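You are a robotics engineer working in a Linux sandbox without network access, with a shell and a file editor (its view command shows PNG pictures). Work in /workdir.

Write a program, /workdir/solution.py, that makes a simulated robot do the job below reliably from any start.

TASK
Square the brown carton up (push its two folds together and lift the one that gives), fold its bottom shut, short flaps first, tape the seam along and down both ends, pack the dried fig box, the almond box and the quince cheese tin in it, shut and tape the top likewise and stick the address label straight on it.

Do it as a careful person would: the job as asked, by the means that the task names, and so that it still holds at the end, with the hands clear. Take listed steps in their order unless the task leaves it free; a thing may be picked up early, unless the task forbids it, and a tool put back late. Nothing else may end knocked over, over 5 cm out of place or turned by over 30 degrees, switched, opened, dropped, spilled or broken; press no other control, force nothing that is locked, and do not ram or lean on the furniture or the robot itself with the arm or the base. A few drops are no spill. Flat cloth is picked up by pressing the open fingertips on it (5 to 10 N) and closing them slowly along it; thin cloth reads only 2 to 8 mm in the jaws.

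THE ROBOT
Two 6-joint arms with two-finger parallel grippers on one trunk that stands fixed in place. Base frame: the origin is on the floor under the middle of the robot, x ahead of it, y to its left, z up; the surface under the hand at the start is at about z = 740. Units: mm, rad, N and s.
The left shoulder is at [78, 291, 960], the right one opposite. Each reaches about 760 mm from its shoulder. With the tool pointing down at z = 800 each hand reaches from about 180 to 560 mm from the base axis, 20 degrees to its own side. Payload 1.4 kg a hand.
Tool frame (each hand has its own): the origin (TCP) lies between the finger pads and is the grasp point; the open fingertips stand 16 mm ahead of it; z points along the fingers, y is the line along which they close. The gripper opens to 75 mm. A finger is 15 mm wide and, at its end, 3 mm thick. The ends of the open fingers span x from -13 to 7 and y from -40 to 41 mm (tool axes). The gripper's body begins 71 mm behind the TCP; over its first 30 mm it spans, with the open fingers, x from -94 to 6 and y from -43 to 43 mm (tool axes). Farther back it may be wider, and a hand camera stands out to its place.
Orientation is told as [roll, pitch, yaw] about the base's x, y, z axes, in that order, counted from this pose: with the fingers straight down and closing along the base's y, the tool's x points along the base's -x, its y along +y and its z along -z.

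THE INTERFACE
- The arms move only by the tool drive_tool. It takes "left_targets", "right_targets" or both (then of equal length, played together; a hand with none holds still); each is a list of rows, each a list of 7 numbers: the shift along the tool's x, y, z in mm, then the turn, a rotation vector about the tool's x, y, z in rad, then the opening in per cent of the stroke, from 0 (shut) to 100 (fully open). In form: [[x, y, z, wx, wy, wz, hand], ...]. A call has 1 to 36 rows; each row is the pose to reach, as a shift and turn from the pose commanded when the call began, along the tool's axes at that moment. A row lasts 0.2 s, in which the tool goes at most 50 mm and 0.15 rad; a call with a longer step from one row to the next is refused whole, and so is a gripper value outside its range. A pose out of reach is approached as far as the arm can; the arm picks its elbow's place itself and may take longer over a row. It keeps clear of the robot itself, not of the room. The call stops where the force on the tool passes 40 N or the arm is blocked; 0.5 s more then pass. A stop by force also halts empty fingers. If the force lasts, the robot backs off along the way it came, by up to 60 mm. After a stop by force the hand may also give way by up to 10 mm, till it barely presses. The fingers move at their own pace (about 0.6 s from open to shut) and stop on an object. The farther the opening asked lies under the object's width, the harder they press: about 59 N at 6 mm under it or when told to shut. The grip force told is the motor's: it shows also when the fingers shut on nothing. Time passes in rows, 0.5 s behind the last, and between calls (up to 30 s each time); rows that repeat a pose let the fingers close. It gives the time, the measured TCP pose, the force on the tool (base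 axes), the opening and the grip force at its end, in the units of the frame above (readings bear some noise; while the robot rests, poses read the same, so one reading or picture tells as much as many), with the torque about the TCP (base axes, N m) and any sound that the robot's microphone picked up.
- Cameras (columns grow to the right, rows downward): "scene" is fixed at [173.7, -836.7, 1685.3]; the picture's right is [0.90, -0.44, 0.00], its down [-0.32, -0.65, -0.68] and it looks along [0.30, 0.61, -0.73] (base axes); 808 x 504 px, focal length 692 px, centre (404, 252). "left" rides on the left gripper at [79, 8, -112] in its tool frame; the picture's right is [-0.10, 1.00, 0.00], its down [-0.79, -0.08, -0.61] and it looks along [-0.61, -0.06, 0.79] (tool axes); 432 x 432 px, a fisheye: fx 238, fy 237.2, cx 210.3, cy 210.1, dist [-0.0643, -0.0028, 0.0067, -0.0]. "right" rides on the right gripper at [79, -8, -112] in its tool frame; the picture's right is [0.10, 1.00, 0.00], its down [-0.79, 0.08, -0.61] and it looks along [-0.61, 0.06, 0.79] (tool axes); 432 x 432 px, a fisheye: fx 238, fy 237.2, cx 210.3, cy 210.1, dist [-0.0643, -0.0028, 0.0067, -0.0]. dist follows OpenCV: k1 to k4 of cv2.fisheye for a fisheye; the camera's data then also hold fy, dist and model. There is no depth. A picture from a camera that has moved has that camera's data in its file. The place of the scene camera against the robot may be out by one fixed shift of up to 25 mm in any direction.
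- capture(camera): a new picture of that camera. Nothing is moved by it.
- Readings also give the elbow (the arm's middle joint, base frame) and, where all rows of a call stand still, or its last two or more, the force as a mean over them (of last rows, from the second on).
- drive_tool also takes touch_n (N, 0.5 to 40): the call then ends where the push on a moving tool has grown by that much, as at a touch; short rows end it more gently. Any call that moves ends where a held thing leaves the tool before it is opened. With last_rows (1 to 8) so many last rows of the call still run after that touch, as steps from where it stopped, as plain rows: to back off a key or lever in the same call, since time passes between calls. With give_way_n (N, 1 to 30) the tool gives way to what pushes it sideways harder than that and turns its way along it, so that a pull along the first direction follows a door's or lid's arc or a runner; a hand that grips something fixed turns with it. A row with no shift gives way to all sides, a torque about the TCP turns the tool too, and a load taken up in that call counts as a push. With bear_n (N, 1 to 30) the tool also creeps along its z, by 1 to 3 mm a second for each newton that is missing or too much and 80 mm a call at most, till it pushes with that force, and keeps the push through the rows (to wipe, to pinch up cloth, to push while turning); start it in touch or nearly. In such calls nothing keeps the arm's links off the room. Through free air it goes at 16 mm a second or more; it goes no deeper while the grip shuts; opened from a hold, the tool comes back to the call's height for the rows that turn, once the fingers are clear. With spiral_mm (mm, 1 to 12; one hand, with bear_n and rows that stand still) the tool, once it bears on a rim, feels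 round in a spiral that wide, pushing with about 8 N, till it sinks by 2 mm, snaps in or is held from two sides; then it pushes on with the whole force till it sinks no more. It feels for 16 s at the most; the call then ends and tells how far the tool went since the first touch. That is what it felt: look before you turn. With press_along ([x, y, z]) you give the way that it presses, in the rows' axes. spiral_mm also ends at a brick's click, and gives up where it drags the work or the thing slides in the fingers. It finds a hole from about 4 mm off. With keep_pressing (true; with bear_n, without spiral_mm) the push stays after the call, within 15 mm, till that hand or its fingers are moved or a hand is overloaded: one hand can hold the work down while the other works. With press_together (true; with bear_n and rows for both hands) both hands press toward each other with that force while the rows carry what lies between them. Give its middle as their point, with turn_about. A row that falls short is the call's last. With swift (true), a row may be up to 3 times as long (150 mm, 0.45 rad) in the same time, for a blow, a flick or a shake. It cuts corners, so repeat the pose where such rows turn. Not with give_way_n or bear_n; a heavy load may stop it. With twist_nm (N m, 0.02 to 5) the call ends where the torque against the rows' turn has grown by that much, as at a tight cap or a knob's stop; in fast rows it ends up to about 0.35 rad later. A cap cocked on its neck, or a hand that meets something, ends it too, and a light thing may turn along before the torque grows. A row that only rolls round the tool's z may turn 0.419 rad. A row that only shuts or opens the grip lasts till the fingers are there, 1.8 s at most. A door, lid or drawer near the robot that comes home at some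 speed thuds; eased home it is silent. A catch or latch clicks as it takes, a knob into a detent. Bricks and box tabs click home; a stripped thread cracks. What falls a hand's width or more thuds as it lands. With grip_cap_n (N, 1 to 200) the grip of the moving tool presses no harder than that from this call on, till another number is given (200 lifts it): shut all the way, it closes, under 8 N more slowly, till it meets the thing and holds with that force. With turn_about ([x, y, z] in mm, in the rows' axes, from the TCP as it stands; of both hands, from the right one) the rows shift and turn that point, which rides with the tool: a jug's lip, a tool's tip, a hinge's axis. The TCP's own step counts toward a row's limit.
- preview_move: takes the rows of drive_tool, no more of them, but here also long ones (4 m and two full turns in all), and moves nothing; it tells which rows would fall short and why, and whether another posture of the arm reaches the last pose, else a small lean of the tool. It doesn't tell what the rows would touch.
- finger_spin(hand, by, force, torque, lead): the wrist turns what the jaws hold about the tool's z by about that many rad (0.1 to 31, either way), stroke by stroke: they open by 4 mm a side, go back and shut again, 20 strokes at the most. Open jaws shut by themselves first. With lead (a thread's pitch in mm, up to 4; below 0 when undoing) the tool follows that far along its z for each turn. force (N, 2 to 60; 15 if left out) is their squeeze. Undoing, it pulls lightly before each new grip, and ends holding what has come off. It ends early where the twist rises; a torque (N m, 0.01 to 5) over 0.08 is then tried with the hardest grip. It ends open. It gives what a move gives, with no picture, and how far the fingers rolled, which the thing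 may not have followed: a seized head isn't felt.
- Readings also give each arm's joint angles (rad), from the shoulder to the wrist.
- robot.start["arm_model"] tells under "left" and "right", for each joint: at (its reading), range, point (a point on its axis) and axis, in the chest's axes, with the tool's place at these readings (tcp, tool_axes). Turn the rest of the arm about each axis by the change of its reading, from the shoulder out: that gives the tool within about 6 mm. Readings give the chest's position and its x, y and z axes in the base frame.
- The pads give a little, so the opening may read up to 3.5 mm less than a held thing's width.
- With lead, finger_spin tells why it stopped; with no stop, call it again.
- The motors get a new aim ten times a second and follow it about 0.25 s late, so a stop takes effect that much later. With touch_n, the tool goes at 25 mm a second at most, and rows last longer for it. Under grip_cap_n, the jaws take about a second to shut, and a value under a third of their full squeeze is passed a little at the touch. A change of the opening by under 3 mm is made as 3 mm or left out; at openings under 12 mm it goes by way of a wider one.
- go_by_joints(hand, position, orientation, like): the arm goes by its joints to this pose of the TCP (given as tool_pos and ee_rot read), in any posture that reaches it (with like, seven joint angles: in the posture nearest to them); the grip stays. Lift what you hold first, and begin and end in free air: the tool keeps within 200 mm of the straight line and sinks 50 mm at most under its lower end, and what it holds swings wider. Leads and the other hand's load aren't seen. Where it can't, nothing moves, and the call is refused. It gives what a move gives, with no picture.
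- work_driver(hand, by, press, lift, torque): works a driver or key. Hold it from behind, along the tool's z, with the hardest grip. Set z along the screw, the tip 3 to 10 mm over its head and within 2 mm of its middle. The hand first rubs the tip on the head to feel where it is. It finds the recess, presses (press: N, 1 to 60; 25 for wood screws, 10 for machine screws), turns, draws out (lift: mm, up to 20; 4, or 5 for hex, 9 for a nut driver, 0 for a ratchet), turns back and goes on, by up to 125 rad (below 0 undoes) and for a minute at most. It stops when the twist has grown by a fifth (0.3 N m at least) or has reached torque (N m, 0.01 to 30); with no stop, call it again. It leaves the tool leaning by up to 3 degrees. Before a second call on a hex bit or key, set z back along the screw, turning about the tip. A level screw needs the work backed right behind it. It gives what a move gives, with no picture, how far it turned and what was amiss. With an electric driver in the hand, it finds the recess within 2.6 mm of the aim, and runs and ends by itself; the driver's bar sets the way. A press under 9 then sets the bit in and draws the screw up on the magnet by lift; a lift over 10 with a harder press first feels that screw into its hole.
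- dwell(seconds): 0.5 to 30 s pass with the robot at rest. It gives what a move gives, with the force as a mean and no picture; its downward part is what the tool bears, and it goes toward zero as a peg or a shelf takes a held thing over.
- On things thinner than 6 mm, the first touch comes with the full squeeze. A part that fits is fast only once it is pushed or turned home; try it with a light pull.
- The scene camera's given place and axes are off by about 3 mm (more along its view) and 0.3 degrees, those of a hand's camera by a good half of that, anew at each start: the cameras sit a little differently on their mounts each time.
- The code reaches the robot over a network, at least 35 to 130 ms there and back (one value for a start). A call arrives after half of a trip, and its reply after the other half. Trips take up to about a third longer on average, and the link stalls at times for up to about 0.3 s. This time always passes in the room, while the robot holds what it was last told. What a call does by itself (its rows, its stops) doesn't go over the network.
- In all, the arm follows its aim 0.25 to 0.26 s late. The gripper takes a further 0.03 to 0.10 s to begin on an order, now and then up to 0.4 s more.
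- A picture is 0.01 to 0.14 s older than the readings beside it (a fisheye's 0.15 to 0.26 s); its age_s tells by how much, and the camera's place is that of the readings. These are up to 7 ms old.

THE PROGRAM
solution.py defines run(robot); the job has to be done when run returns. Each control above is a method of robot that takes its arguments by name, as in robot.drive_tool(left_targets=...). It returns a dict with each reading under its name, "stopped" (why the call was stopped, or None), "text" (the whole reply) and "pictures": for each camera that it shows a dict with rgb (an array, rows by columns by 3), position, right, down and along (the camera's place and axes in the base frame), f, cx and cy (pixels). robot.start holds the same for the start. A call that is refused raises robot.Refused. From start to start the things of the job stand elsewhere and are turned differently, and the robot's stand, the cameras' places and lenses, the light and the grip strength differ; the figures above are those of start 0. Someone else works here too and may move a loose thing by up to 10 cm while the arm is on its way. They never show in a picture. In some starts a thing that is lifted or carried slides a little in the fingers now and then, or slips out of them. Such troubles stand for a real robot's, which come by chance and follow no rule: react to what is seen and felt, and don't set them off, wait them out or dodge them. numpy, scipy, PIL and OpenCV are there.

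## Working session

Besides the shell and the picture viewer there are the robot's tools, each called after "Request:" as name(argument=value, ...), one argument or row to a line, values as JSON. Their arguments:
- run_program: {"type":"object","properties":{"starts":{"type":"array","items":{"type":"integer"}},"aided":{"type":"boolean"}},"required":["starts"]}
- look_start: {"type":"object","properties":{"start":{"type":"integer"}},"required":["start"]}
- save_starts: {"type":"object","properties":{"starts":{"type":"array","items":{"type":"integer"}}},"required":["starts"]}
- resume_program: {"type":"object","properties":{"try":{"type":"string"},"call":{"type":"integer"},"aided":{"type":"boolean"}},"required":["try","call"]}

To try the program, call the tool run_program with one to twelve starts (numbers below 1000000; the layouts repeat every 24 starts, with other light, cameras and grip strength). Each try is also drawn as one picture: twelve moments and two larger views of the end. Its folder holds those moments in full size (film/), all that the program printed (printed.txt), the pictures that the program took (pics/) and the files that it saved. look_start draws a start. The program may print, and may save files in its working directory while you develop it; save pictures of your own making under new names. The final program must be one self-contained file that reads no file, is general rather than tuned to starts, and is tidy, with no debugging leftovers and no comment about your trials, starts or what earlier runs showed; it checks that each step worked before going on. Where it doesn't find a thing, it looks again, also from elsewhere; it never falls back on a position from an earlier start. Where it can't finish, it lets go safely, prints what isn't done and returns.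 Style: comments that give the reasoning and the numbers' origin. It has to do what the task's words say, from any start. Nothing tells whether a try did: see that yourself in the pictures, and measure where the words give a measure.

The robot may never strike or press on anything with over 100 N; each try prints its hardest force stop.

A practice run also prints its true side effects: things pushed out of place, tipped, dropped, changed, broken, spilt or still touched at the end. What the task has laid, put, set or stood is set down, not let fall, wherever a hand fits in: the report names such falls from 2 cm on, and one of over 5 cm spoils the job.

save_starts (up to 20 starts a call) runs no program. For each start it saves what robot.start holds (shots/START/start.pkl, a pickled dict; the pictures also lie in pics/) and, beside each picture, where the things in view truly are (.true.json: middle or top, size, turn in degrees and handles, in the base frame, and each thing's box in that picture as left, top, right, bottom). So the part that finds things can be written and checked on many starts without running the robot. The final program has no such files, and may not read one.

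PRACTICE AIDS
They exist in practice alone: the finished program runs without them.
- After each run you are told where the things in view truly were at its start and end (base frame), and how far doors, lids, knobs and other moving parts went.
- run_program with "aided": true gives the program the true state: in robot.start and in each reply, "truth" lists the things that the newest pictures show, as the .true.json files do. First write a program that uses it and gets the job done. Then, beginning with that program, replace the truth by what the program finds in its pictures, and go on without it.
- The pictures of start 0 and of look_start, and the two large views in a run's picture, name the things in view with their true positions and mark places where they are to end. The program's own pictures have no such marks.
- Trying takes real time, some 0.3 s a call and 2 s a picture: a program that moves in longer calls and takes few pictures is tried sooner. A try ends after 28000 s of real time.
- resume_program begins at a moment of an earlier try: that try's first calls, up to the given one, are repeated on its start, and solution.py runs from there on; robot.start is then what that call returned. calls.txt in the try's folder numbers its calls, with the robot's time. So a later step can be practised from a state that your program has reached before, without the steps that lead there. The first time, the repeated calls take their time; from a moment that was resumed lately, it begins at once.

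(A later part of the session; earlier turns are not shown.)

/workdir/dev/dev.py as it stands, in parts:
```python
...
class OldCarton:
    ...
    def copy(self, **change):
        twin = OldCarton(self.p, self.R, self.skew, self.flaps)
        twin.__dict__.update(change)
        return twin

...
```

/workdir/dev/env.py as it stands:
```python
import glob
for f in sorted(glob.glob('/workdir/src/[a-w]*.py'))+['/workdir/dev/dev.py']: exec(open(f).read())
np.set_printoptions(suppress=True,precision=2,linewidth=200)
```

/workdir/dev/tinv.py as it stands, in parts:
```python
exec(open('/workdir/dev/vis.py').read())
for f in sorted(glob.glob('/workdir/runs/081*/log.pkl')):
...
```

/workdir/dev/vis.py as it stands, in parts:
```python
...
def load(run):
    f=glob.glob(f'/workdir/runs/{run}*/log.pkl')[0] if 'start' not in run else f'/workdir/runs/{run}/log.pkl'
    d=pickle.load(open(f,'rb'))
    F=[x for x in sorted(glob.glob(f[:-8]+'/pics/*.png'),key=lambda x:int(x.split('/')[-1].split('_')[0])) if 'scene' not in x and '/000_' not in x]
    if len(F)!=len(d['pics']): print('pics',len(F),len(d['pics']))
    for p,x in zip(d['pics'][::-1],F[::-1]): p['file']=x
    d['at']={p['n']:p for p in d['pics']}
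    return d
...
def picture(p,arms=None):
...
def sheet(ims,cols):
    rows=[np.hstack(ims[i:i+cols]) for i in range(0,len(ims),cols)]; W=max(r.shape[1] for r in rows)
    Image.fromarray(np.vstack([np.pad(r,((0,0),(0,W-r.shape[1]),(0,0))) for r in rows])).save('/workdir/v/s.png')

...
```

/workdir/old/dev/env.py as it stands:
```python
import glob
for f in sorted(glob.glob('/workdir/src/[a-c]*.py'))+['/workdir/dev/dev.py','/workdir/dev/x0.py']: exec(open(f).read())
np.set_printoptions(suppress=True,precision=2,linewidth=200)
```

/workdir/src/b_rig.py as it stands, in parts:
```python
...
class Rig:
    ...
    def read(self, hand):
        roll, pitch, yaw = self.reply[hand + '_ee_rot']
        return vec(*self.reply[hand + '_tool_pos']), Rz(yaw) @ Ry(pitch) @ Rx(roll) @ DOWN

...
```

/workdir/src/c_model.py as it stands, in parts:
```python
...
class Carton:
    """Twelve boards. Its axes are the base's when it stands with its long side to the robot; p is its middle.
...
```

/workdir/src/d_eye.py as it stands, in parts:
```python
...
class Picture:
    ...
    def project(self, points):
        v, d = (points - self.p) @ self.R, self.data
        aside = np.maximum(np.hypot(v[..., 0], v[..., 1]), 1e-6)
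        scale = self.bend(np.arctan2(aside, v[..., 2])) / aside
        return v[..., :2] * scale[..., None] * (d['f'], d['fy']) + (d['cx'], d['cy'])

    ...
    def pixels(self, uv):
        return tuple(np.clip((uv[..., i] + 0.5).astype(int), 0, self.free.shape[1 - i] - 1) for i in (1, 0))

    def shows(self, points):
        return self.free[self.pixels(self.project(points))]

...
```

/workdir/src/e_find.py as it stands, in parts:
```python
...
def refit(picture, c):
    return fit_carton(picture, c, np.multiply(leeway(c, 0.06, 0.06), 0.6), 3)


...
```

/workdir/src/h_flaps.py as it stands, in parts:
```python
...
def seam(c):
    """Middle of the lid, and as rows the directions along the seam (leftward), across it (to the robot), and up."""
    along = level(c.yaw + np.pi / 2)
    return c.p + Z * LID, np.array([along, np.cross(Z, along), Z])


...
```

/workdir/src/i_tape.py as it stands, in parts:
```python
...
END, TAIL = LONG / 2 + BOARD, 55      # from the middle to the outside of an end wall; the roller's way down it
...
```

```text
truly, at the start (base frame, mm): brown carton middle [490.0, 45.0, 742.0], turned -90.0 degrees; dried fig box middle [466.0, 405.0, 758.0], turned -166.0 degrees; brown carton inside top [440.0, 45.0, 818.0], turned -90.0 degrees; almond box middle [386.0, 232.0, 757.0], turned -84.0 degrees; quince cheese tin middle [385.0, -285.0, 762.0], turned -90.0 degrees; address label middle [595.0, 300.0, 815.0], turned -90.0 degrees; brown carton back bottom flap middle [396.0, -105.0, 751.0], turned to 0.0 degrees (shut 90.0, open 0.0); brown carton front bottom flap middle [396.0, 45.0, 742.0], turned to 0.0 degrees (shut 90.0, open 0.0); brown carton right bottom flap middle [400.0, -135.0, 744.0], turned to -0.0 degrees (shut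 90.0, open 0.0); brown carton left bottom flap middle [400.0, 75.0, 748.0], turned to 0.0 degrees (shut 90.0, open 0.0); brown carton back wall middle [490.0, -105.0, 751.0], turned to 178.0 degrees (shut 90.0, open 0.0); brown carton right wall middle [490.0, -135.0, 744.0], turned to 2.0 degrees (shut 90.0, open 0.0); brown carton left wall middle [490.0, 75.0, 748.0], turned to 2.0 degrees (shut 90.0, open 0.0); brown carton back top flap middle [584.0, -105.0, 751.0], turned to 0.0 degrees (shut 90.0, open 0.0); brown carton front top flap middle [584.0, 45.0, 742.0], turned to 0.0 degrees (shut 90.0, open 0.0); brown carton left top flap middle [580.0, 75.0, 748.0], turned to 0.0 degrees (shut 90.0, open 0.0)
truly, at the end (base frame, mm): address label middle [595.0, 300.0, 815.0], turned -90.0 degrees; brown carton right top flap middle [461.0, -202.0, 848.0], turned to 91.5 degrees (shut 90.0, open 0.0); brown carton right wall middle [462.0, -240.0, 797.0], turned to 87.9 degrees (shut 90.0, open 0.0); brown carton back top flap middle [424.0, -136.0, 853.0], turned to 90.3 degrees (shut 90.0, open 0.0); brown carton back wall middle [386.0, -135.0, 797.0], turned to 92.1 degrees (shut 90.0, open 0.0); brown carton front top flap middle [502.0, -131.0, 853.0], turned to 90.2 degrees (shut 90.0, open 0.0); red tape gun middle [518.0, -367.0, 769.0], turned 9.0 degrees; brown carton left top flap middle [465.0, -65.0, 847.0], turned to 92.5 degrees (shut 90.0, open 0.0); label feeder middle [621.0, 300.0, 777.0], turned -90.0 degrees; brown carton left wall middle [463.0, -26.0, 797.0], turned to 87.9 degrees (shut 90.0, open 0.0)
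truly, parts that move: brown carton back bottom flap turns from 90 (shut) to 0 (open) degrees: 0 at the start, -16.2 to 90.5 on the way, 90 at the end; brown carton front bottom flap turns from 90 (shut) to 0 (open) degrees: 0 at the start, -1.8 to 90.5 on the way, 90 at the end; brown carton right bottom flap turns from 90 (shut) to 0 (open) degrees: -0 at the start, -0.1 to 157.3 on the way, 89.7 at the end; brown carton left bottom flap turns from 90 (shut) to 0 (open) degrees: 0 at the start, 0 to 156.5 on the way, 89.7 at the end; brown carton back wall turns from 90 (shut) to 0 (open) degrees: 178 at the start, 45.6 to 178 on the way, 92.1 at the end; brown carton right wall turns from 90 (shut) to 0 (open) degrees: 2 at the start, 2 to 134.4 on the way, 87.9 at the end; brown carton left wall turns from 90 (shut) to 0 (open) degrees: 2 at the start, 2 to 134.4 on the way, 87.9 at the end; brown carton back top flap turns from 90 (shut) to 0 (open) degrees: 0 at the start, -0.9 to 90.4 on the way, 90.3 at the end

start 57: the program ran to its end; ended at 855 s after 373 calls; force stops 0; side effects: none; picture: runs/085_start57/film.png
truly, at the start (base frame, mm): brown carton middle [460.0, -26.0, 742.0], turned -91.0 degrees; dried fig box middle [446.0, 145.0, 758.0], turned 178.0 degrees; brown carton inside top [410.0, -26.0, 818.0], turned -91.0 degrees; almond box middle [586.0, 146.0, 757.0], turned -34.0 degrees; quince cheese tin middle [350.0, -302.0, 762.0], turned -99.0 degrees; address label middle [593.0, 296.0, 815.0], turned -90.0 degrees; brown carton back bottom flap middle [365.0, -175.0, 751.0], turned to 0.0 degrees (shut 90.0, open 0.0); brown carton front bottom flap middle [366.0, -25.0, 742.0], turned to 0.0 degrees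 (shut 90.0, open 0.0); brown carton left bottom flap middle [370.0, 5.0, 748.0], turned to 0.0 degrees (shut 90.0, open 0.0); brown carton back wall middle [458.0, -176.0, 751.0], turned to 178.0 degrees (shut 90.0, open 0.0); brown carton right wall middle [458.0, -207.0, 744.0], turned to 2.0 degrees (shut 90.0, open 0.0); brown carton left wall middle [460.0, 4.0, 748.0], turned to 2.0 degrees (shut 90.0, open 0.0); brown carton back top flap middle [552.0, -177.0, 751.0], turned to 0.0 degrees (shut 90.0, open 0.0); brown carton right top flap middle [548.0, -207.0, 744.0], turned to -0.0 degrees (shut 90.0, open 0.0); brown carton front top flap middle [554.0, -27.0, 742.0], turned to 0.0 degrees (shut 90.0, open 0.0); brown carton left top flap middle [550.0, 3.0, 748.0], turned to 0.0 degrees (shut 90.0, open 0.0)
truly, at the end (base frame, mm): brown carton middle [370.0, -106.0, 871.0], turned -89.0 degrees; dried fig box middle [390.0, 237.0, 758.0], turned 169.0 degrees; brown carton inside top [447.0, -105.0, 921.0], turned -89.0 degrees; almond box middle [437.0, 357.0, 757.0], turned 68.0 degrees; quince cheese tin middle [366.0, -416.0, 762.0], turned 2.0 degrees; address label middle [593.0, 296.0, 815.0], turned -90.0 degrees; brown carton right wall middle [449.0, -215.0, 871.0], turned to 87.4 degrees (shut 90.0, open 0.0); brown carton right bottom flap middle [450.0, -177.0, 921.0], turned to 93.8 degrees (shut 90.0, open 0.0); brown carton front bottom flap middle [409.0, -106.0, 927.0], turned to 90.3 degrees (shut 90.0, open 0.0); brown carton right top flap middle [449.0, -215.0, 782.0], turned to 0.0 degrees (shut 90.0, open 0.0); brown carton back bottom flap middle [486.0, -111.0, 927.0], turned to 90.0 degrees (shut 90.0, open 0.0); brown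 carton front top flap middle [372.0, -106.0, 778.0], turned to 1.7 degrees (shut 90.0, open 0.0); brown carton left bottom flap middle [444.0, -39.0, 923.0], turned to 90.2 degrees (shut 90.0, open 0.0); brown carton back wall middle [524.0, -110.0, 871.0], turned to 92.6 degrees (shut 90.0, open 0.0); brown carton left wall middle [445.0, -1.0, 871.0], turned to 87.4 degrees (shut 90.0, open 0.0); label feeder middle [619.0, 296.0, 777.0], turned -90.0 degrees
truly, parts that move: brown carton back bottom flap turns from 90 (shut) to 0 (open) degrees: 0 at the start, -14.6 to 90.3 on the way, 90 at the end; brown carton front bottom flap turns from 90 (shut) to 0 (open) degrees: 0 at the start, -1.7 to 90.4 on the way, 90.3 at the end; brown carton left bottom flap turns from 90 (shut) to 0 (open) degrees: 0 at the start, -0.2 to 152.3 on the way, 90.2 at the end; brown carton back wall turns from 90 (shut) to 0 (open) degrees: 178 at the start, 46.3 to 178 on the way, 92.6 at the end; brown carton right wall turns from 90 (shut) to 0 (open) degrees: 2 at the start, 2 to 133.7 on the way, 87.4 at the end; brown carton left wall turns from 90 (shut) to 0 (open) degrees: 2 at the start, 2 to 133.7 on the way, 87.4 at the end; brown carton back top flap turns from 90 (shut) to 0 (open) degrees: 0 at the start, -0.2 to 1.6 on the way, 0.5 at the end; brown carton right top flap turns from 90 (shut) to 0 (open) degrees: -0 at the start, -0 to -0 on the way, 0 at the end

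start 61: the program ran to its end; ended at 2160 s after 905 calls; force stops 0; side effects: none; picture: runs/085_start61/film.png
truly, at the start (base frame, mm): dried fig box middle [456.0, 193.0, 758.0], turned -76.0 degrees; brown carton inside top [524.0, -52.0, 818.0], turned 176.0 degrees; almond box middle [374.0, 364.0, 757.0], turned 57.0 degrees; quince cheese tin middle [321.0, -308.0, 762.0], turned -108.0 degrees; address label middle [583.0, 195.0, 815.0], turned -107.0 degrees; brown carton back wall middle [371.0, -92.0, 751.0], turned to 178.0 degrees (shut 90.0, open 0.0); brown carton back top flap middle [365.0, -186.0, 751.0], turned to 0.0 degrees (shut 90.0, open 0.0); brown carton right wall middle [341.0, -90.0, 744.0], turned to 2.0 degrees (shut 90.0, open 0.0); brown carton right bottom flap middle [347.0, 0.0, 744.0], turned to -0.0 degrees (shut 90.0, open 0.0); brown carton back bottom flap middle [378.0, 2.0, 751.0], turned to 0.0 degrees (shut 90.0, open 0.0); brown carton front top flap middle [515.0, -196.0, 742.0], turned to 0.0 degrees (shut 90.0, open 0.0); brown carton left top flap middle [545.0, -194.0, 748.0], turned to 0.0 degrees (shut 90.0, open 0.0); brown carton left wall middle [551.0, -104.0, 748.0], turned to 2.0 degrees (shut 90.0, open 0.0); brown carton front bottom flap middle [527.0, -8.0, 742.0], turned to 0.0 degrees (shut 90.0, open 0.0); brown carton left bottom flap middle [557.0, -14.0, 748.0], turned to 0.0 degrees (shut 90.0, open 0.0); red tape gun middle [458.0, -453.0, 769.0], turned -14.0 degrees
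truly, at the end (base frame, mm): brown carton middle [537.0, -105.0, 797.0], turned -87.0 degrees; address label middle [493.0, -106.0, 855.0], turned -177.0 degrees; brown carton right top flap middle [462.0, -181.0, 848.0], turned to 92.3 degrees (shut 90.0, open 0.0); brown carton right wall middle [466.0, -219.0, 797.0], turned to 87.4 degrees (shut 90.0, open 0.0); brown carton back top flap middle [422.0, -118.0, 853.0], turned to 90.0 degrees (shut 90.0, open 0.0); brown carton back wall middle [384.0, -120.0, 797.0], turned to 92.6 degrees (shut 90.0, open 0.0); red tape gun middle [461.0, -450.0, 769.0], turned -14.0 degrees; brown carton front top flap middle [499.0, -107.0, 853.0], turned to 90.1 degrees (shut 90.0, open 0.0); brown carton left top flap middle [458.0, -44.0, 849.0], turned to 89.8 degrees (shut 90.0, open 0.0); label feeder middle [608.0, 187.0, 777.0], turned -107.0 degrees; brown carton left wall middle [454.0, -6.0, 797.0], turned to 87.4 degrees (shut 90.0, open 0.0)
truly, parts that move: brown carton back wall turns from 90 (shut) to 0 (open) degrees: 178 at the start, 45.8 to 178 on the way, 92.6 at the end; brown carton back top flap turns from 90 (shut) to 0 (open) degrees: 0 at the start, -0.7 to 90.4 on the way, 90 at the end; brown carton right wall turns from 90 (shut) to 0 (open) degrees: 2 at the start, 2 to 87.7 on the way, 87.4 at the end; brown carton right bottom flap turns from 90 (shut) to 0 (open) degrees: -0 at the start, -0 to 155.2 on the way, 89.7 at the end; brown carton back bottom flap turns from 90 (shut) to 0 (open) degrees: 0 at the start, -14.8 to 90.4 on the way, 90 at the end; brown carton front top flap turns from 90 (shut) to 0 (open) degrees: 0 at the start, -2.3 to 90.3 on the way, 90.1 at the end; brown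 carton left top flap turns from 90 (shut) to 0 (open) degrees: 0 at the start, -0.1 to 155.3 on the way, 89.8 at the end; brown carton left wall turns from 90 (shut) to 0 (open) degrees: 2 at the start, 2 to 134.2 on the way, 87.4 at the end

start 62: the program ran to its end; ended at 1923 s after 841 calls; force stops 0; side effects: none; picture: runs/085_start62/film.png
truly, at the start (base frame, mm): brown carton middle [452.0, 1.0, 742.0], turned -81.0 degrees; dried fig box middle [506.0, 194.0, 758.0], turned 38.0 degrees; brown carton inside top [403.0, -8.0, 818.0], turned -81.0 degrees; almond box middle [583.0, 325.0, 757.0], turned -32.0 degrees; quince cheese tin middle [422.0, -341.0, 762.0], turned -66.0 degrees; address label middle [737.0, 228.0, 815.0], turned -98.0 degrees; brown carton front bottom flap middle [359.0, -15.0, 742.0], turned to 0.0 degrees (shut 90.0, open 0.0); brown carton back bottom flap middle [384.0, -163.0, 751.0], turned to 0.0 degrees (shut 90.0, open 0.0); brown carton left bottom flap middle [358.0, 16.0, 748.0], turned to 0.0 degrees (shut 90.0, open 0.0); brown carton right bottom flap middle [393.0, -192.0, 744.0], turned to -0.0 degrees (shut 90.0, open 0.0); brown carton back wall middle [476.0, -147.0, 751.0], turned to 178.0 degrees (shut 90.0, open 0.0); brown carton left wall middle [447.0, 30.0, 748.0], turned to 2.0 degrees (shut 90.0, open 0.0); brown carton right wall middle [481.0, -177.0, 744.0], turned to 2.0 degrees (shut 90.0, open 0.0); brown carton left top flap middle [535.0, 45.0, 748.0], turned to 0.0 degrees (shut 90.0, open 0.0); brown carton front top flap middle [544.0, 16.0, 742.0], turned to 0.0 degrees (shut 90.0, open 0.0); brown carton back top flap middle [569.0, -132.0, 751.0],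 turned to 0.0 degrees (shut 90.0, open 0.0)
truly, at the end (base frame, mm): brown carton middle [542.0, -102.0, 797.0], turned -87.0 degrees; address label middle [494.0, -101.0, 855.0], turned -177.0 degrees; brown carton right top flap middle [467.0, -178.0, 849.0], turned to 90.8 degrees (shut 90.0, open 0.0); brown carton right wall middle [471.0, -216.0, 797.0], turned to 87.4 degrees (shut 90.0, open 0.0); brown carton back top flap middle [427.0, -115.0, 853.0], turned to 90.1 degrees (shut 90.0, open 0.0); brown carton back wall middle [389.0, -116.0, 797.0], turned to 92.6 degrees (shut 90.0, open 0.0); brown carton front top flap middle [504.0, -104.0, 853.0], turned to 90.2 degrees (shut 90.0, open 0.0); brown carton left top flap middle [464.0, -41.0, 846.0], turned to 94.3 degrees (shut 90.0, open 0.0); brown carton left wall middle [460.0, -3.0, 797.0], turned to 87.4 degrees (shut 90.0, open 0.0); red tape gun middle [646.0, -351.0, 769.0], turned 29.0 degrees
truly, parts that move: brown carton front bottom flap turns from 90 (shut) to 0 (open) degrees: 0 at the start, -1.1 to 90.4 on the way, 90 at the end; brown carton back bottom flap turns from 90 (shut) to 0 (open) degrees: 0 at the start, -15.4 to 90.4 on the way, 90 at the end; brown carton left bottom flap turns from 90 (shut) to 0 (open) degrees: 0 at the start, -0.5 to 154.3 on the way, 89.7 at the end; brown carton right bottom flap turns from 90 (shut) to 0 (open) degrees: -0 at the start, -0 to 155 on the way, 89.7 at the end; brown carton back wall turns from 90 (shut) to 0 (open) degrees: 178 at the start, 45.9 to 178 on the way, 92.6 at the end; brown carton left wall turns from 90 (shut) to 0 (open) degrees: 2 at the start, 2 to 134.1 on the way, 87.4 at the end; brown carton right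 wall turns from 90 (shut) to 0 (open) degrees: 2 at the start, 2 to 134.1 on the way, 87.4 at the end; brown carton left top flap turns from 90 (shut) to 0 (open) degrees: 0 at the start, -0.3 to 155.3 on the way, 94.3 at the end

start 63: the program ran to its end; ended at 1724 s after 768 calls; force stops 0; side effects: none; picture: runs/085_start63/film.png
truly, at the start (base frame, mm): brown carton middle [490.0, -5.0, 742.0], turned -90.0 degrees; dried fig box middle [384.0, 175.0, 758.0], turned 143.0 degrees; brown carton inside top [440.0, -5.0, 818.0], turned -90.0 degrees; almond box middle [428.0, 347.0, 757.0], turned -14.0 degrees; quince cheese tin middle [385.0, -335.0, 762.0], turned -90.0 degrees; address label middle [595.0, 250.0, 815.0], turned -90.0 degrees; brown carton back bottom flap middle [396.0, -155.0, 751.0], turned to 0.0 degrees (shut 90.0, open 0.0); brown carton front bottom flap middle [396.0, -5.0, 742.0], turned to 0.0 degrees (shut 90.0, open 0.0); brown carton left bottom flap middle [400.0, 25.0, 748.0], turned to 0.0 degrees (shut 90.0, open 0.0); brown carton back wall middle [490.0, -155.0, 751.0], turned to 178.0 degrees (shut 90.0, open 0.0); brown carton left wall middle [490.0, 25.0, 748.0], turned to 2.0 degrees (shut 90.0, open 0.0); brown carton back top flap middle [584.0, -155.0, 751.0], turned to 0.0 degrees (shut 90.0, open 0.0); brown carton front top flap middle [584.0, -5.0, 742.0], turned to 0.0 degrees (shut 90.0, open 0.0); brown carton left top flap middle [580.0, 25.0, 748.0], turned to 0.0 degrees (shut 90.0, open 0.0); label feeder middle [621.0, 250.0, 777.0], turned -90.0 degrees; red tape gun middle [514.0, -416.0, 769.0], turned 10.0 degrees
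truly, at the end (base frame, mm): brown carton middle [522.0, -93.0, 797.0], turned -85.0 degrees; address label middle [477.0, -95.0, 855.0], turned -176.0 degrees; brown carton right wall middle [454.0, -208.0, 797.0], turned to 87.6 degrees (shut 90.0, open 0.0); brown carton back top flap middle [407.0, -108.0, 853.0], turned to 90.2 degrees (shut 90.0, open 0.0); brown carton back wall middle [369.0, -111.0, 797.0], turned to 92.4 degrees (shut 90.0, open 0.0); brown carton front top flap middle [484.0, -96.0, 853.0], turned to 90.2 degrees (shut 90.0, open 0.0); red tape gun middle [515.0, -413.0, 769.0], turned 10.0 degrees; brown carton left top flap middle [441.0, -33.0, 847.0], turned to 93.3 degrees (shut 90.0, open 0.0); label feeder middle [621.0, 250.0, 777.0], turned -90.0 degrees; brown carton left wall middle [437.0, 5.0, 797.0], turned to 87.6 degrees (shut 90.0, open 0.0)
truly, parts that move: brown carton back bottom flap turns from 90 (shut) to 0 (open) degrees: 0 at the start, -15 to 90.4 on the way, 90 at the end; brown carton front bottom flap turns from 90 (shut) to 0 (open) degrees: 0 at the start, -1.8 to 90.4 on the way, 90 at the end; brown carton left bottom flap turns from 90 (shut) to 0 (open) degrees: 0 at the start, -0.1 to 154.6 on the way, 89.7 at the end; brown carton back wall turns from 90 (shut) to 0 (open) degrees: 178 at the start, 45.8 to 178 on the way, 92.4 at the end; brown carton left wall turns from 90 (shut) to 0 (open) degrees: 2 at the start, 2 to 134.2 on the way, 87.6 at the end; brown carton back top flap turns from 90 (shut) to 0 (open) degrees: 0 at the start, 0 to 90.3 on the way, 90.2 at the end; brown carton front top flap turns from 90 (shut) to 0 (open) degrees: 0 at the start, -2.7 to 90.4 on the way, 90.2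 at the end; brown carton left top flap turns from 90 (shut) to 0 (open) degrees: 0 at the start, 0 to 153.6 on the way, 93.3 at the end

start 64: the program ran to its end; ended at 2017 s after 911 calls; force stops 0; side effects: none; picture: runs/085_start64/film.png
truly, at the start (base frame, mm): dried fig box middle [405.0, 229.0, 758.0], turned -87.0 degrees; brown carton inside top [414.0, 35.0, 818.0], turned -111.0 degrees; almond box middle [285.0, 340.0, 757.0], turned 170.0 degrees; quince cheese tin middle [285.0, -285.0, 762.0], turned -90.0 degrees; address label middle [495.0, 300.0, 815.0], turned -90.0 degrees; brown carton back bottom flap middle [319.0, -89.0, 751.0], turned to 0.0 degrees (shut 90.0, open 0.0); brown carton right bottom flap middle [312.0, -119.0, 744.0], turned to -0.0 degrees (shut 90.0, open 0.0); brown carton back wall middle [406.0, -123.0, 751.0], turned to 178.0 degrees (shut 90.0, open 0.0); brown carton right wall middle [395.0, -151.0, 744.0], turned to 2.0 degrees (shut 90.0, open 0.0); brown carton front bottom flap middle [372.0, 51.0, 742.0], turned to 0.0 degrees (shut 90.0, open 0.0); brown carton left bottom flap middle [387.0, 77.0, 748.0], turned to 0.0 degrees (shut 90.0, open 0.0); brown carton back top flap middle [494.0, -157.0, 751.0], turned to 0.0 degrees (shut 90.0, open 0.0); brown carton right top flap middle [480.0, -183.0, 744.0], turned to -0.0 degrees (shut 90.0, open 0.0); brown carton left wall middle [471.0, 45.0, 748.0], turned to 2.0 degrees (shut 90.0, open 0.0); label feeder middle [521.0, 300.0, 777.0], turned -90.0 degrees; brown carton front top flap middle [548.0, -17.0, 742.0], turned to 0.0 degrees (shut 90.0, open 0.0)
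truly, at the end (base frame, mm): brown carton middle [530.0, -94.0, 797.0], turned -86.0 degrees; address label middle [485.0, -95.0, 855.0], turned -176.0 degrees; red tape gun middle [415.0, -366.0, 769.0], turned 10.0 degrees; brown carton right top flap middle [457.0, -170.0, 848.0], turned to 92.4 degrees (shut 90.0, open 0.0); brown carton right wall middle [461.0, -208.0, 797.0], turned to 88.1 degrees (shut 90.0, open 0.0); brown carton back top flap middle [415.0, -107.0, 853.0], turned to 90.2 degrees (shut 90.0, open 0.0); brown carton back wall middle [377.0, -109.0, 797.0], turned to 91.9 degrees (shut 90.0, open 0.0); label feeder middle [521.0, 300.0, 777.0], turned -90.0 degrees; brown carton front top flap middle [492.0, -97.0, 853.0], turned to 90.2 degrees (shut 90.0, open 0.0)
truly, parts that move: brown carton back bottom flap turns from 90 (shut) to 0 (open) degrees: 0 at the start, -15.3 to 90.5 on the way, 90 at the end; brown carton right bottom flap turns from 90 (shut) to 0 (open) degrees: -0 at the start, -0 to 155.4 on the way, 89.7 at the end; brown carton back wall turns from 90 (shut) to 0 (open) degrees: 178 at the start, 45 to 178 on the way, 91.9 at the end; brown carton right wall turns from 90 (shut) to 0 (open) degrees: 2 at the start, 2 to 135 on the way, 88.1 at the end; brown carton front bottom flap turns from 90 (shut) to 0 (open) degrees: 0 at the start, -2 to 90.6 on the way, 90 at the end; brown carton left bottom flap turns from 90 (shut) to 0 (open) degrees: 0 at the start, -1.5 to 156.9 on the way, 89.7 at the end; brown carton back top flap turns from 90 (shut) to 0 (open) degrees: 0 at the start, -0.3 to 90.4 on the way, 90.2 at the end; brown carton right top flap turns from 90 (shut) to 0 (open) degrees: -0 at the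 start, -0 to 152.4 on the way, 92.4 at the end
```

```bash
cd /workdir; cat dev/S; dev/S 085 | cut -c1-200
```

```text
#!/usr/bin/env python3
# S run : one summary per start
import sys,glob,re
for f in sorted(glob.glob(f'/workdir/runs/{sys.argv[1]}*/log.txt'),key=lambda f:int(re.search(r'start(\d+)',f).group(1))):
    step=''; out=[]; mark=''; n=''; lab=''
    for l in open(f):
        s=l.strip(); m=re.match(r'([a-z_]+) .*t=\d+ #(\d+)',s)
        if m: step=m.group(1)+(' '+s.split()[2][:6] if m.group(1) in('take','crease','overbend') else ''); n=m.group(2)
        k=re.search(r'\[#(\d+)',s); n=k.group(1) if k else n
        if s.startswith('== mark'): mark=s.split()[2]
        elif s.startswith('!!RETRY'): out.append(f"{step}#{n}: "+re.sub(r'stopped in |; the commanded.*|the ','',s[8:])[:48])
        elif s.startswith(('Stopped','Not done')) or 'Error' in s: out.append(s[:70].upper())
        elif s.startswith('>>') and 'snap' not in s and 'rip' not in s and not('overbend' in step and 'left the tool' in s): 
            t=f"{step}{s.split()[1]}: "+re.sub(r'the |heard : ','',s.split(' ',3)[3])[:44]
            if not out or out[-1].split(':')[1][:20]!=t.split(':')[1][:20]: out.append(t)
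        elif '] label (' in s or '] label None' in s: lab=s.split('true')[1].replace('array','').replace('np.float64','')
        elif s.startswith('END'): end=s[4:]
    tapes=sum(l.strip().startswith('lay_tape') for l in open(f))
    print(f.split('/')[-2].split('_')[1][5:],mark,end,'tapes',tapes,re.sub(r'[ ()]+',' ',lab),*['\n    '+o for o in out[:int(sys.argv[2]) if sys.argv[2:] else 9]])
48 x t=2341 calls 1010 cpu 86 tapes 5  [ 2.1, -31.7, 0.3] , -0.5 
49 x t=1859 calls 815 cpu 74 tapes 2  [ 1.4, -32. , 0.3] , -0.3  
    drag#132: carton does not stay square 
    put#793: right hand out of reach, approached as far a 
    put#795: gun keeps being moved
50 fig t=1447 calls 623 cpu 52 tapes 3  
    drag#168: carton does not stay square 
    take gun#449: row 6 (right hand): held thing left tool 
    STOPPED: THE RIGHT ARM CANNOT REACH [ 345. -465.  949.]. 
    NOT DONE: TAPE THE BOTTOM; TURN THE CARTON OVER; PACK THE FIG BOX; PAC
52 x t=1966 calls 865 cpu 76 tapes 3  [ 4.3, -32. , 0.3] , -0.9  
    take tin#65: row 5 (right hand): held thing left tool
53 x t=1833 calls 799 cpu 73 tapes 2  [ 5. , -30.7, 0.4] , -0.7  
    search#55: gun keeps being moved
55 x t=1701 calls 749 cpu 64 tapes 2  [ 4.7, -34.1, 0.3] , -0.7  
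    put#718: row 5 (right hand): held thing left tool 
    take gun#729: gun keeps being moved
56 x t=1916 calls 838 cpu 78 tapes 3  
    bend_long#680: far flap does not stay folded 
    bend_long#689: flap is not in left hand 
    lay_label#813: label keeps being moved 
    STOPPED: THE LEFT ARM CANNOT REACH [691. 306. 821.]. 
    NOT DONE: STICK THE LABEL ON
57 fig t=855 calls 373 cpu 36 tapes 1  
    take almond#92: almond keeps being moved 
    STOPPED: THE RIGHT ARM CANNOT REACH [ 331. -453.  953.]. 
    NOT DONE: TAPE THE BOTTOM; TURN THE CARTON OVER; PACK THE FIG BOX; PAC
61 x t=2160 calls 905 cpu 84 tapes 3  [ 4.7, -33. , 0.4] , -0.2  
    drag#133: carton does not stay square 
    drag#173: carton does not stay square
62 x t=1923 calls 841 cpu 74 tapes 3  [ 6.9, -28.9, 0.4] , 0.2  
    take fig#80: fig is not in left hand 
    take fig#90: fig keeps being moved
63 x t=1724 calls 768 cpu 65 tapes 2  [ 4.4, -32. , 0.3] , -0.5 
64 x t=2018 calls 911 cpu 80 tapes 3  [ 4.4, -31.9, 0.3] , 0.1  
    take almond#566: almond is not in left hand 
    take almond#577: almond keeps being moved
```

```bash
cd /workdir && dev/L 085_start56 'mark ttape' 200 | head -30; echo; dev/L 085_start57 'mark bfold' 200 | head -30; echo;  dev/L 085_start48 'mark bfold' 170 | sed '/mark btape/q'
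```

```text
== mark ttape call 809 t=1866 cpu 76
lay_label t=1866 #809
 [#813] label@[591 305]1 err [-2.1 -1.1 1.8] 0.8
 !!RETRY the label keeps being moved
 [#817 r] c=[462 -126 796] yaw 0.3 skew 93 UP n90 l90 f90 r90 m153 s0.68 | err [1 1 -1] [0.3 0.4 0.7] sk1 -0 -2 -0 -1
 [#822] label@[590 306]1 err [-2.6 -0.7 2.2] 0.7
Stopped: the left arm cannot reach [691. 306. 821.].
== mark label call 823 t=1894 cpu 77
return_gun t=1894 #823
 take right gun ([-95 -28 -6] R) t=1894 #823
 [#826] gun@[411 -560]35 err [7.6 -1.6 -0.5] 1.0
 put right gun@[551 -343]11 t=1903 #829
 [#837] gun@[554 -344]11 err [3.7 0.7 -0. ] 1.6
== mark done call 837 t=1913 cpu 78
== mark x call 838 t=1916 cpu 78
Not done: stick the label on
END t=1916 calls 838 cpu 78

== mark bfold call 289 t=667 cpu 32
tape ([452 -94] 5d) t=667 #289
 take right gun ([-80 -28 -6] R) t=667 #289
 [#294] gun@[434 -606]19 err [2. -2.1 -0.7] 0.0
 hold_shut t=694 #299
 [#302 l] c=[455 -99 872] yaw 4.3 skew 87 UP n46 l91 f37 r95 m125 s0.55 | err [2 -4 0] [0.1 -0. 0.3] sk-1 1 1 1 1
 lay_tape . t=707 #308
 hold_beside (([450 178 983] R . [0 1 -5]) ([448 210 971] R . [0 0 0]) ([449 197 916] R . [0 -4 0]) ([447 223 916] R . [0 0 0])) t=755 #325
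 choose l 0.81 (5 -21d -12d 30d)
 >> #337 t=778 heard : snap, rip
 tear_off . t=784 #340
 >> #346 t=801 heard : snap
Stopped: the right arm cannot reach [331. -453. 953.].
put right gun@[434 -606]19 t=803 #347
== mark btape call 358 t=832 cpu 36
return_gun t=832 #358
 take right gun ([-95 -28 -6] R) t=832 #358
 [#361] gun@[432 -608]18 err [1.5 -1.9 -0.5] 0.5
 put right gun@[629 -358]24 t=842 #364
 [#372] gun@[633 -360]24 err [1.9 -3.5 0.4] -0.2
== mark over call 372 t=852 cpu 36
== mark fig call 373 t=855 cpu 36
Not done: tape the bottom; turn the carton over; pack the fig box; pack the almond box; pack the tin; fold the top shut; tape the top; stick the label on
END t=855 calls 373 cpu 36

== mark bfold call 288 t=682 cpu 30
tape ([452 -94] 5d) t=682 #288
 take right gun ([-80 -28 -6] R) t=682 #288
 [#293] gun@[420 -585]34 err [-1.1 -1.6 -0.6] 0.4
 hold_shut t=710 #298
 [#301 l] c=[446 -91 871] yaw 4.1 skew 87 UP n47 l99 f38 r95 m137 s0.59 | err [2 -3 0] [-0.2 0.2 -0.1] sk0 0 3 1 2
 lay_tape . t=723 #307
 hold_beside (([444 184 984] R . [0 1 -5]) ([442 215 972] R . [0 0 0]) ([443 203 917] R . [0 -4 0]) ([441 228 917] R . [0 0 0])) t=772 #325
 choose l 0.66 (5 -14d -12d 30d)
 >> #337 t=795 heard : snap, rip
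 tear_off . t=799 #339
 >> #345 t=817 heard : snap
put right gun@[420 -585]34 t=829 #348
taped t=840 #355
 [#358 r] c=[444 -96 869] yaw 2.7 skew 87 UP n90 l90 f90 r90 m168 s0.69 | err [1 0 -2] [-0.1 0.3 -0. ] sk0 -0 -6 -0 -3
 [#358 r] c=[445 -95 869] yaw 2.3 skew 88 UP n54 l99 f51 r95 m153 s0.53 | err [2 1 -2] [-0.3 0.2 -0.4] sk0 -37 3 -39 2
tape ([452 -94] 5d) t=877 #372
 take right gun ([-80 -28 -6] R) t=877 #372
 [#378] gun@[422 -584]34 err [-0.9 -2.5 0.8] -0.3
 hold_shut t=905 #383
 [#386 l] c=[445 -99 872] yaw 2.6 skew 87 UP n90 l90 f90 r90 m134 s0.75 | err [2 -3 0] [-0.5 0.3 -0.2] sk0 -0 -6 -0 ?
 lay_tape . t=918 #391
 hold_beside (([452 178 987] R . [0 1 -5]) ([451 210 974] R . [0 0 0]) ([451 197 919] R . [0 -4 0]) ([450 223 919] R . [0 0 0])) t=967 #409
 choose l 0.65 (5 -14d -12d 30d)
 tear_off . t=993 #423
 >> #429 t=1011 heard : snap
put right gun@[422 -584]34 t=1022 #432
taped t=1032 #439
 [#442 r] c=[444 -102 870] yaw 1.9 skew 87 UP n90 l90 f90 r90 m159 s0.67 | err [0 0 -1] [-0.1 0.4 0.5] sk0 -0 -6 0 -3
 [#442 r] c=[446 -102 871] yaw 1.2 skew 88 UP n53 l90 f51 r90 m150 s0.53 | err [2 0 -1] [-0.1 0. -0.2] sk1 -38 -6 -39 -3
== mark btape call 451 t=1056 cpu 40
```

```bash
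cd /workdir && grep -h gauge runs/085_start56/log.txt; grep -n "label" runs/085_start56/log.txt | head; for s in 48 50 52 56 61 62 64; do echo "$s: $(grep -E 'lay_tape|^taped|mark [bt]tape|heard' runs/085_start$s/log.txt | sed -E 's/ +/ /g; s/t=[0-9]+//; s/heard ://; s/call.*//' | tr '\n' ' ')"; done; ls dev
```

```text
   gauge [-2.  7. -0.] carton carton@[488 -23] 1 table x>300 y -650..610 fig@[461 411]16 almond@[382 236]-82 tin@[ 386 -282]-0 label@[608 287]-90 gun@[ 550 -342]11 leaflet@[776 -18]1
2:   gauge [-2.  7. -0.] carton carton@[488 -23] 1 table x>300 y -650..610 fig@[461 411]16 almond@[382 236]-82 tin@[ 386 -282]-0 label@[608 287]-90 gun@[ 550 -342]11 leaflet@[776 -18]1
320:lay_label  t=1866 #809
322:     [#813] label@[591 305]1 err [-2.1 -1.1  1.8] 0.8
323:  !!RETRY the label keeps being moved
327:     [#822] label@[590 306]1 err [-2.6 -0.7  2.2] 0.7
330:== mark label call 823 t=1894 cpu 77
339:Not done: stick the label on
48:  lay_tape .  #307  >> #337   snap, rip  >> #345   snap taped  #355  lay_tape .  #391  >> #429   snap taped  #439 == mark btape   lay_tape .  #725  >> #765   snap taped  #773  lay_tape .  #809  >> #848   snap taped  #856  lay_tape .  #892  >> #928   snap taped  #938 == mark ttape  
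50:  lay_tape .  #379  >> #407   snap, rip  >> #416   snap taped  #426  lay_tape .  #474 taped  #521  lay_tape .  #557  >> #582   snap  >> #596   snap == mark btape  
52:  lay_tape .  #319  >> #356   snap taped  #366 == mark btape   lay_tape .  #659  >> #695   snap, rip  >> #697   snap taped  #707  lay_tape .  #743  >> #782   snap taped  #792 == mark ttape  
56:  lay_tape .  #299  >> #330   snap, rip  >> #339   snap taped  #349  lay_tape .  #385  >> #424   snap taped  #434 == mark btape   lay_tape .  #748  >> #787   snap taped  #797 == mark ttape  
61:  lay_tape .  #365  >> #402   snap taped  #412 == mark btape   lay_tape .  #702  >> #738   snap taped  #750  lay_tape .  #786  >> #824   snap taped  #834 == mark ttape  
62:  lay_tape .  #294  >> #324   snap, rip  >> #333   snap taped  #343  lay_tape .  #379  >> #416   snap taped  #426 == mark btape   lay_tape .  #709  >> #746   snap, rip  >> #748   snap taped  #758 == mark ttape  
64:  lay_tape .  #347  >> #386   snap taped  #394  lay_tape .  #430  >> #467   snap taped  #477 == mark btape   lay_tape .  #792  >> #830   snap taped  #840 == mark ttape  
B
L
S
b.sh
base.py
cal6.py
calfit.py
calls.py
col.py
common.py
dev.py
dry.py
e1.py
e2.py
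e3.py
e4.py
e5.py
e6.py
e7.py
e8.py
ed.py
env.py
errfit.py
fake.py
gfit.py
gfit2.py
gfit3.py
goods.py
gp.py
guard.py
guard2.py
hb.py
lag.py
lay.py
lay2.py
layouts.py
lb.py
mg.py
mk.sh
mk24.py
mksurveys.py
ov.py
ovl.py
pick_survey.py
pk.py
pk2.py
places.py
places2.py
r1.py
rig2.py
s1.py
s2.py
s3.py
s4.py
s5.py
s6.py
search_tape.py
shares.py
sheet.py
shift6
surveys.pkl
t1.py
t2.py
tinv.py
tp.py
v1.py
v2.py
v3.py
v4.py
v5.py
v6.py
v7.py
v8.py
vis.py
x0.py
x1.py
x2.py
x3.py
x4.py
x5.py
x6.py
x7.py
x8.py
y1.py
y2.py
y3.py
y4.py
y5.py
y6.py
y7.py
y8.py
y9.py
z1.py
z2.py
z3.py
z4.py
z5.py
```

```bash
cd /workdir && export OMP_NUM_THREADS=1 && cat > dev/tc.py <<'E'
# tc.py run : coverage seen in each `taped`
exec(open('/workdir/dev/vis.py').read())
ims=[]
spots = [(t, 0) for t in range(-90, 91, 10)] + [(end * END, -z) for end in (-1, 1) for z in range(15, 36, 5)]
for f in sorted(glob.glob(f'/workdir/runs/{sys.argv[1]}*/log.txt')):
    run=f.split('/')[-2]; d=load(run); L=open(f).read()
    for n in map(int,re.findall(r'^taped .*#(\d+)',L,re.M)):
        P=[p for p in d['pics'] if n<p['n']<=n+20]; nxt=[int(x) for x in re.findall(r'^(?:tape |== mark \w+ call |tumble ).*?#?(\d+)(?: t=.*)?$',L,re.M)]
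        stop=min([x for x in nxt if x>n] or [n+20]); P=[p for p in P if p['n']<=stop][1:]
        cov=np.zeros((2,len(spots)),bool); row=[]
        for p,end in zip(P,(-1,1,0)):
            pic=picture(p); c=refit(pic,Carton(**p['prior'])).carton; middle,S=seam(c)
            points = middle + np.array(spots) @ S[::2]
            orange = cv2.GaussianBlur(pic.redness + pic.yellowness, (0, 0), 1.2)
            at = lambda off: orange[pic.pixels(pic.project(points + off * S[1]))]
            facing = np.array([z == 0 or t * end > 0 for t, z in spots]) & pic.shows(points)
            now=np.array([facing & (at(off) > (at(52) + at(-52)) / 2 + 0.25) for off in (-8, 8)]); cov|=now
            im=pic.data['rgb'].copy()
            for k,off in enumerate((-8,8)):
                for u,ok,fa in zip(pic.project(points+off*S[1]),now[k],facing):
                    if fa and not ok: cv2.circle(im,(int(u[0]),int(u[1])),1,(255,0,0),-1)
            cv2.putText(im,f'{run[9:]} #{p["n"]}',(4,18),0,.6,(255,255,0),2); row.append(im[20:300])
        txt=lambda r:''.join('#' if x else '.' for x in r)
        print(run[9:],n,len(P),*[txt(r[19:24][::-1])+'|'+txt(r[:19])+'|'+txt(r[24:]) for r in cov])
        if not cov.all() and row: ims+=row[:2]
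if ims: sheet(ims[:16],4)
E
python3 dev/tc.py 085
```

```text
48 355 3 #####|#################..|##### #####|#################..|#####
48 439 2 #####|###################|##### #####|###################|#####
48 773 3 #####|###################|##... #####|###################|##...
48 856 3 #####|###################|##... #####|###################|##...
48 938 2 #####|###################|##### #####|###################|#####
49 386 2 #####|###################|##### #####|###################|#####
49 724 2 #####|###################|##### #####|###################|#####
50 426 3 #####|#################..|##### #####|#################..|#####
50 521 3 #####|#################..|##### #####|#################..|#####
52 366 2 #####|###################|##### #####|###################|#####
52 707 3 #####|###################|##... #####|###################|##...
52 792 2 #####|###################|##### #####|###################|#####
53 380 2 #####|###################|##### #####|###################|#####
53 719 2 #####|###################|##### #####|###################|#####
55 327 2 #####|###################|##### #####|###################|#####
55 656 2 #####|###################|##### #####|###################|#####
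56 349 3 #####|#################..|##### #####|#################..|#####
56 434 2 #####|###################|##### #####|###################|#####
56 797 2 #####|###################|##### #####|###################|#####
61 412 2 #####|###################|##### #####|###################|#####
61 750 3 #####|###################|##... #####|###################|##...
61 834 2 #####|###################|##### #####|###################|#####
62 343 3 #####|#################..|##### #####|#################..|#####
62 426 2 #####|###################|##### #####|###################|#####
62 758 2 #####|###################|##### #####|###################|#####
63 357 2 #####|###################|##### #####|###################|#####
63 695 2 #####|###################|##### #####|###################|#####
64 394 3 #####|###################|..... #####|###################|.....
64 477 2 #####|###################|##### #####|###################|#####
64 840 2 #####|###################|##### #####|###################|#####
```

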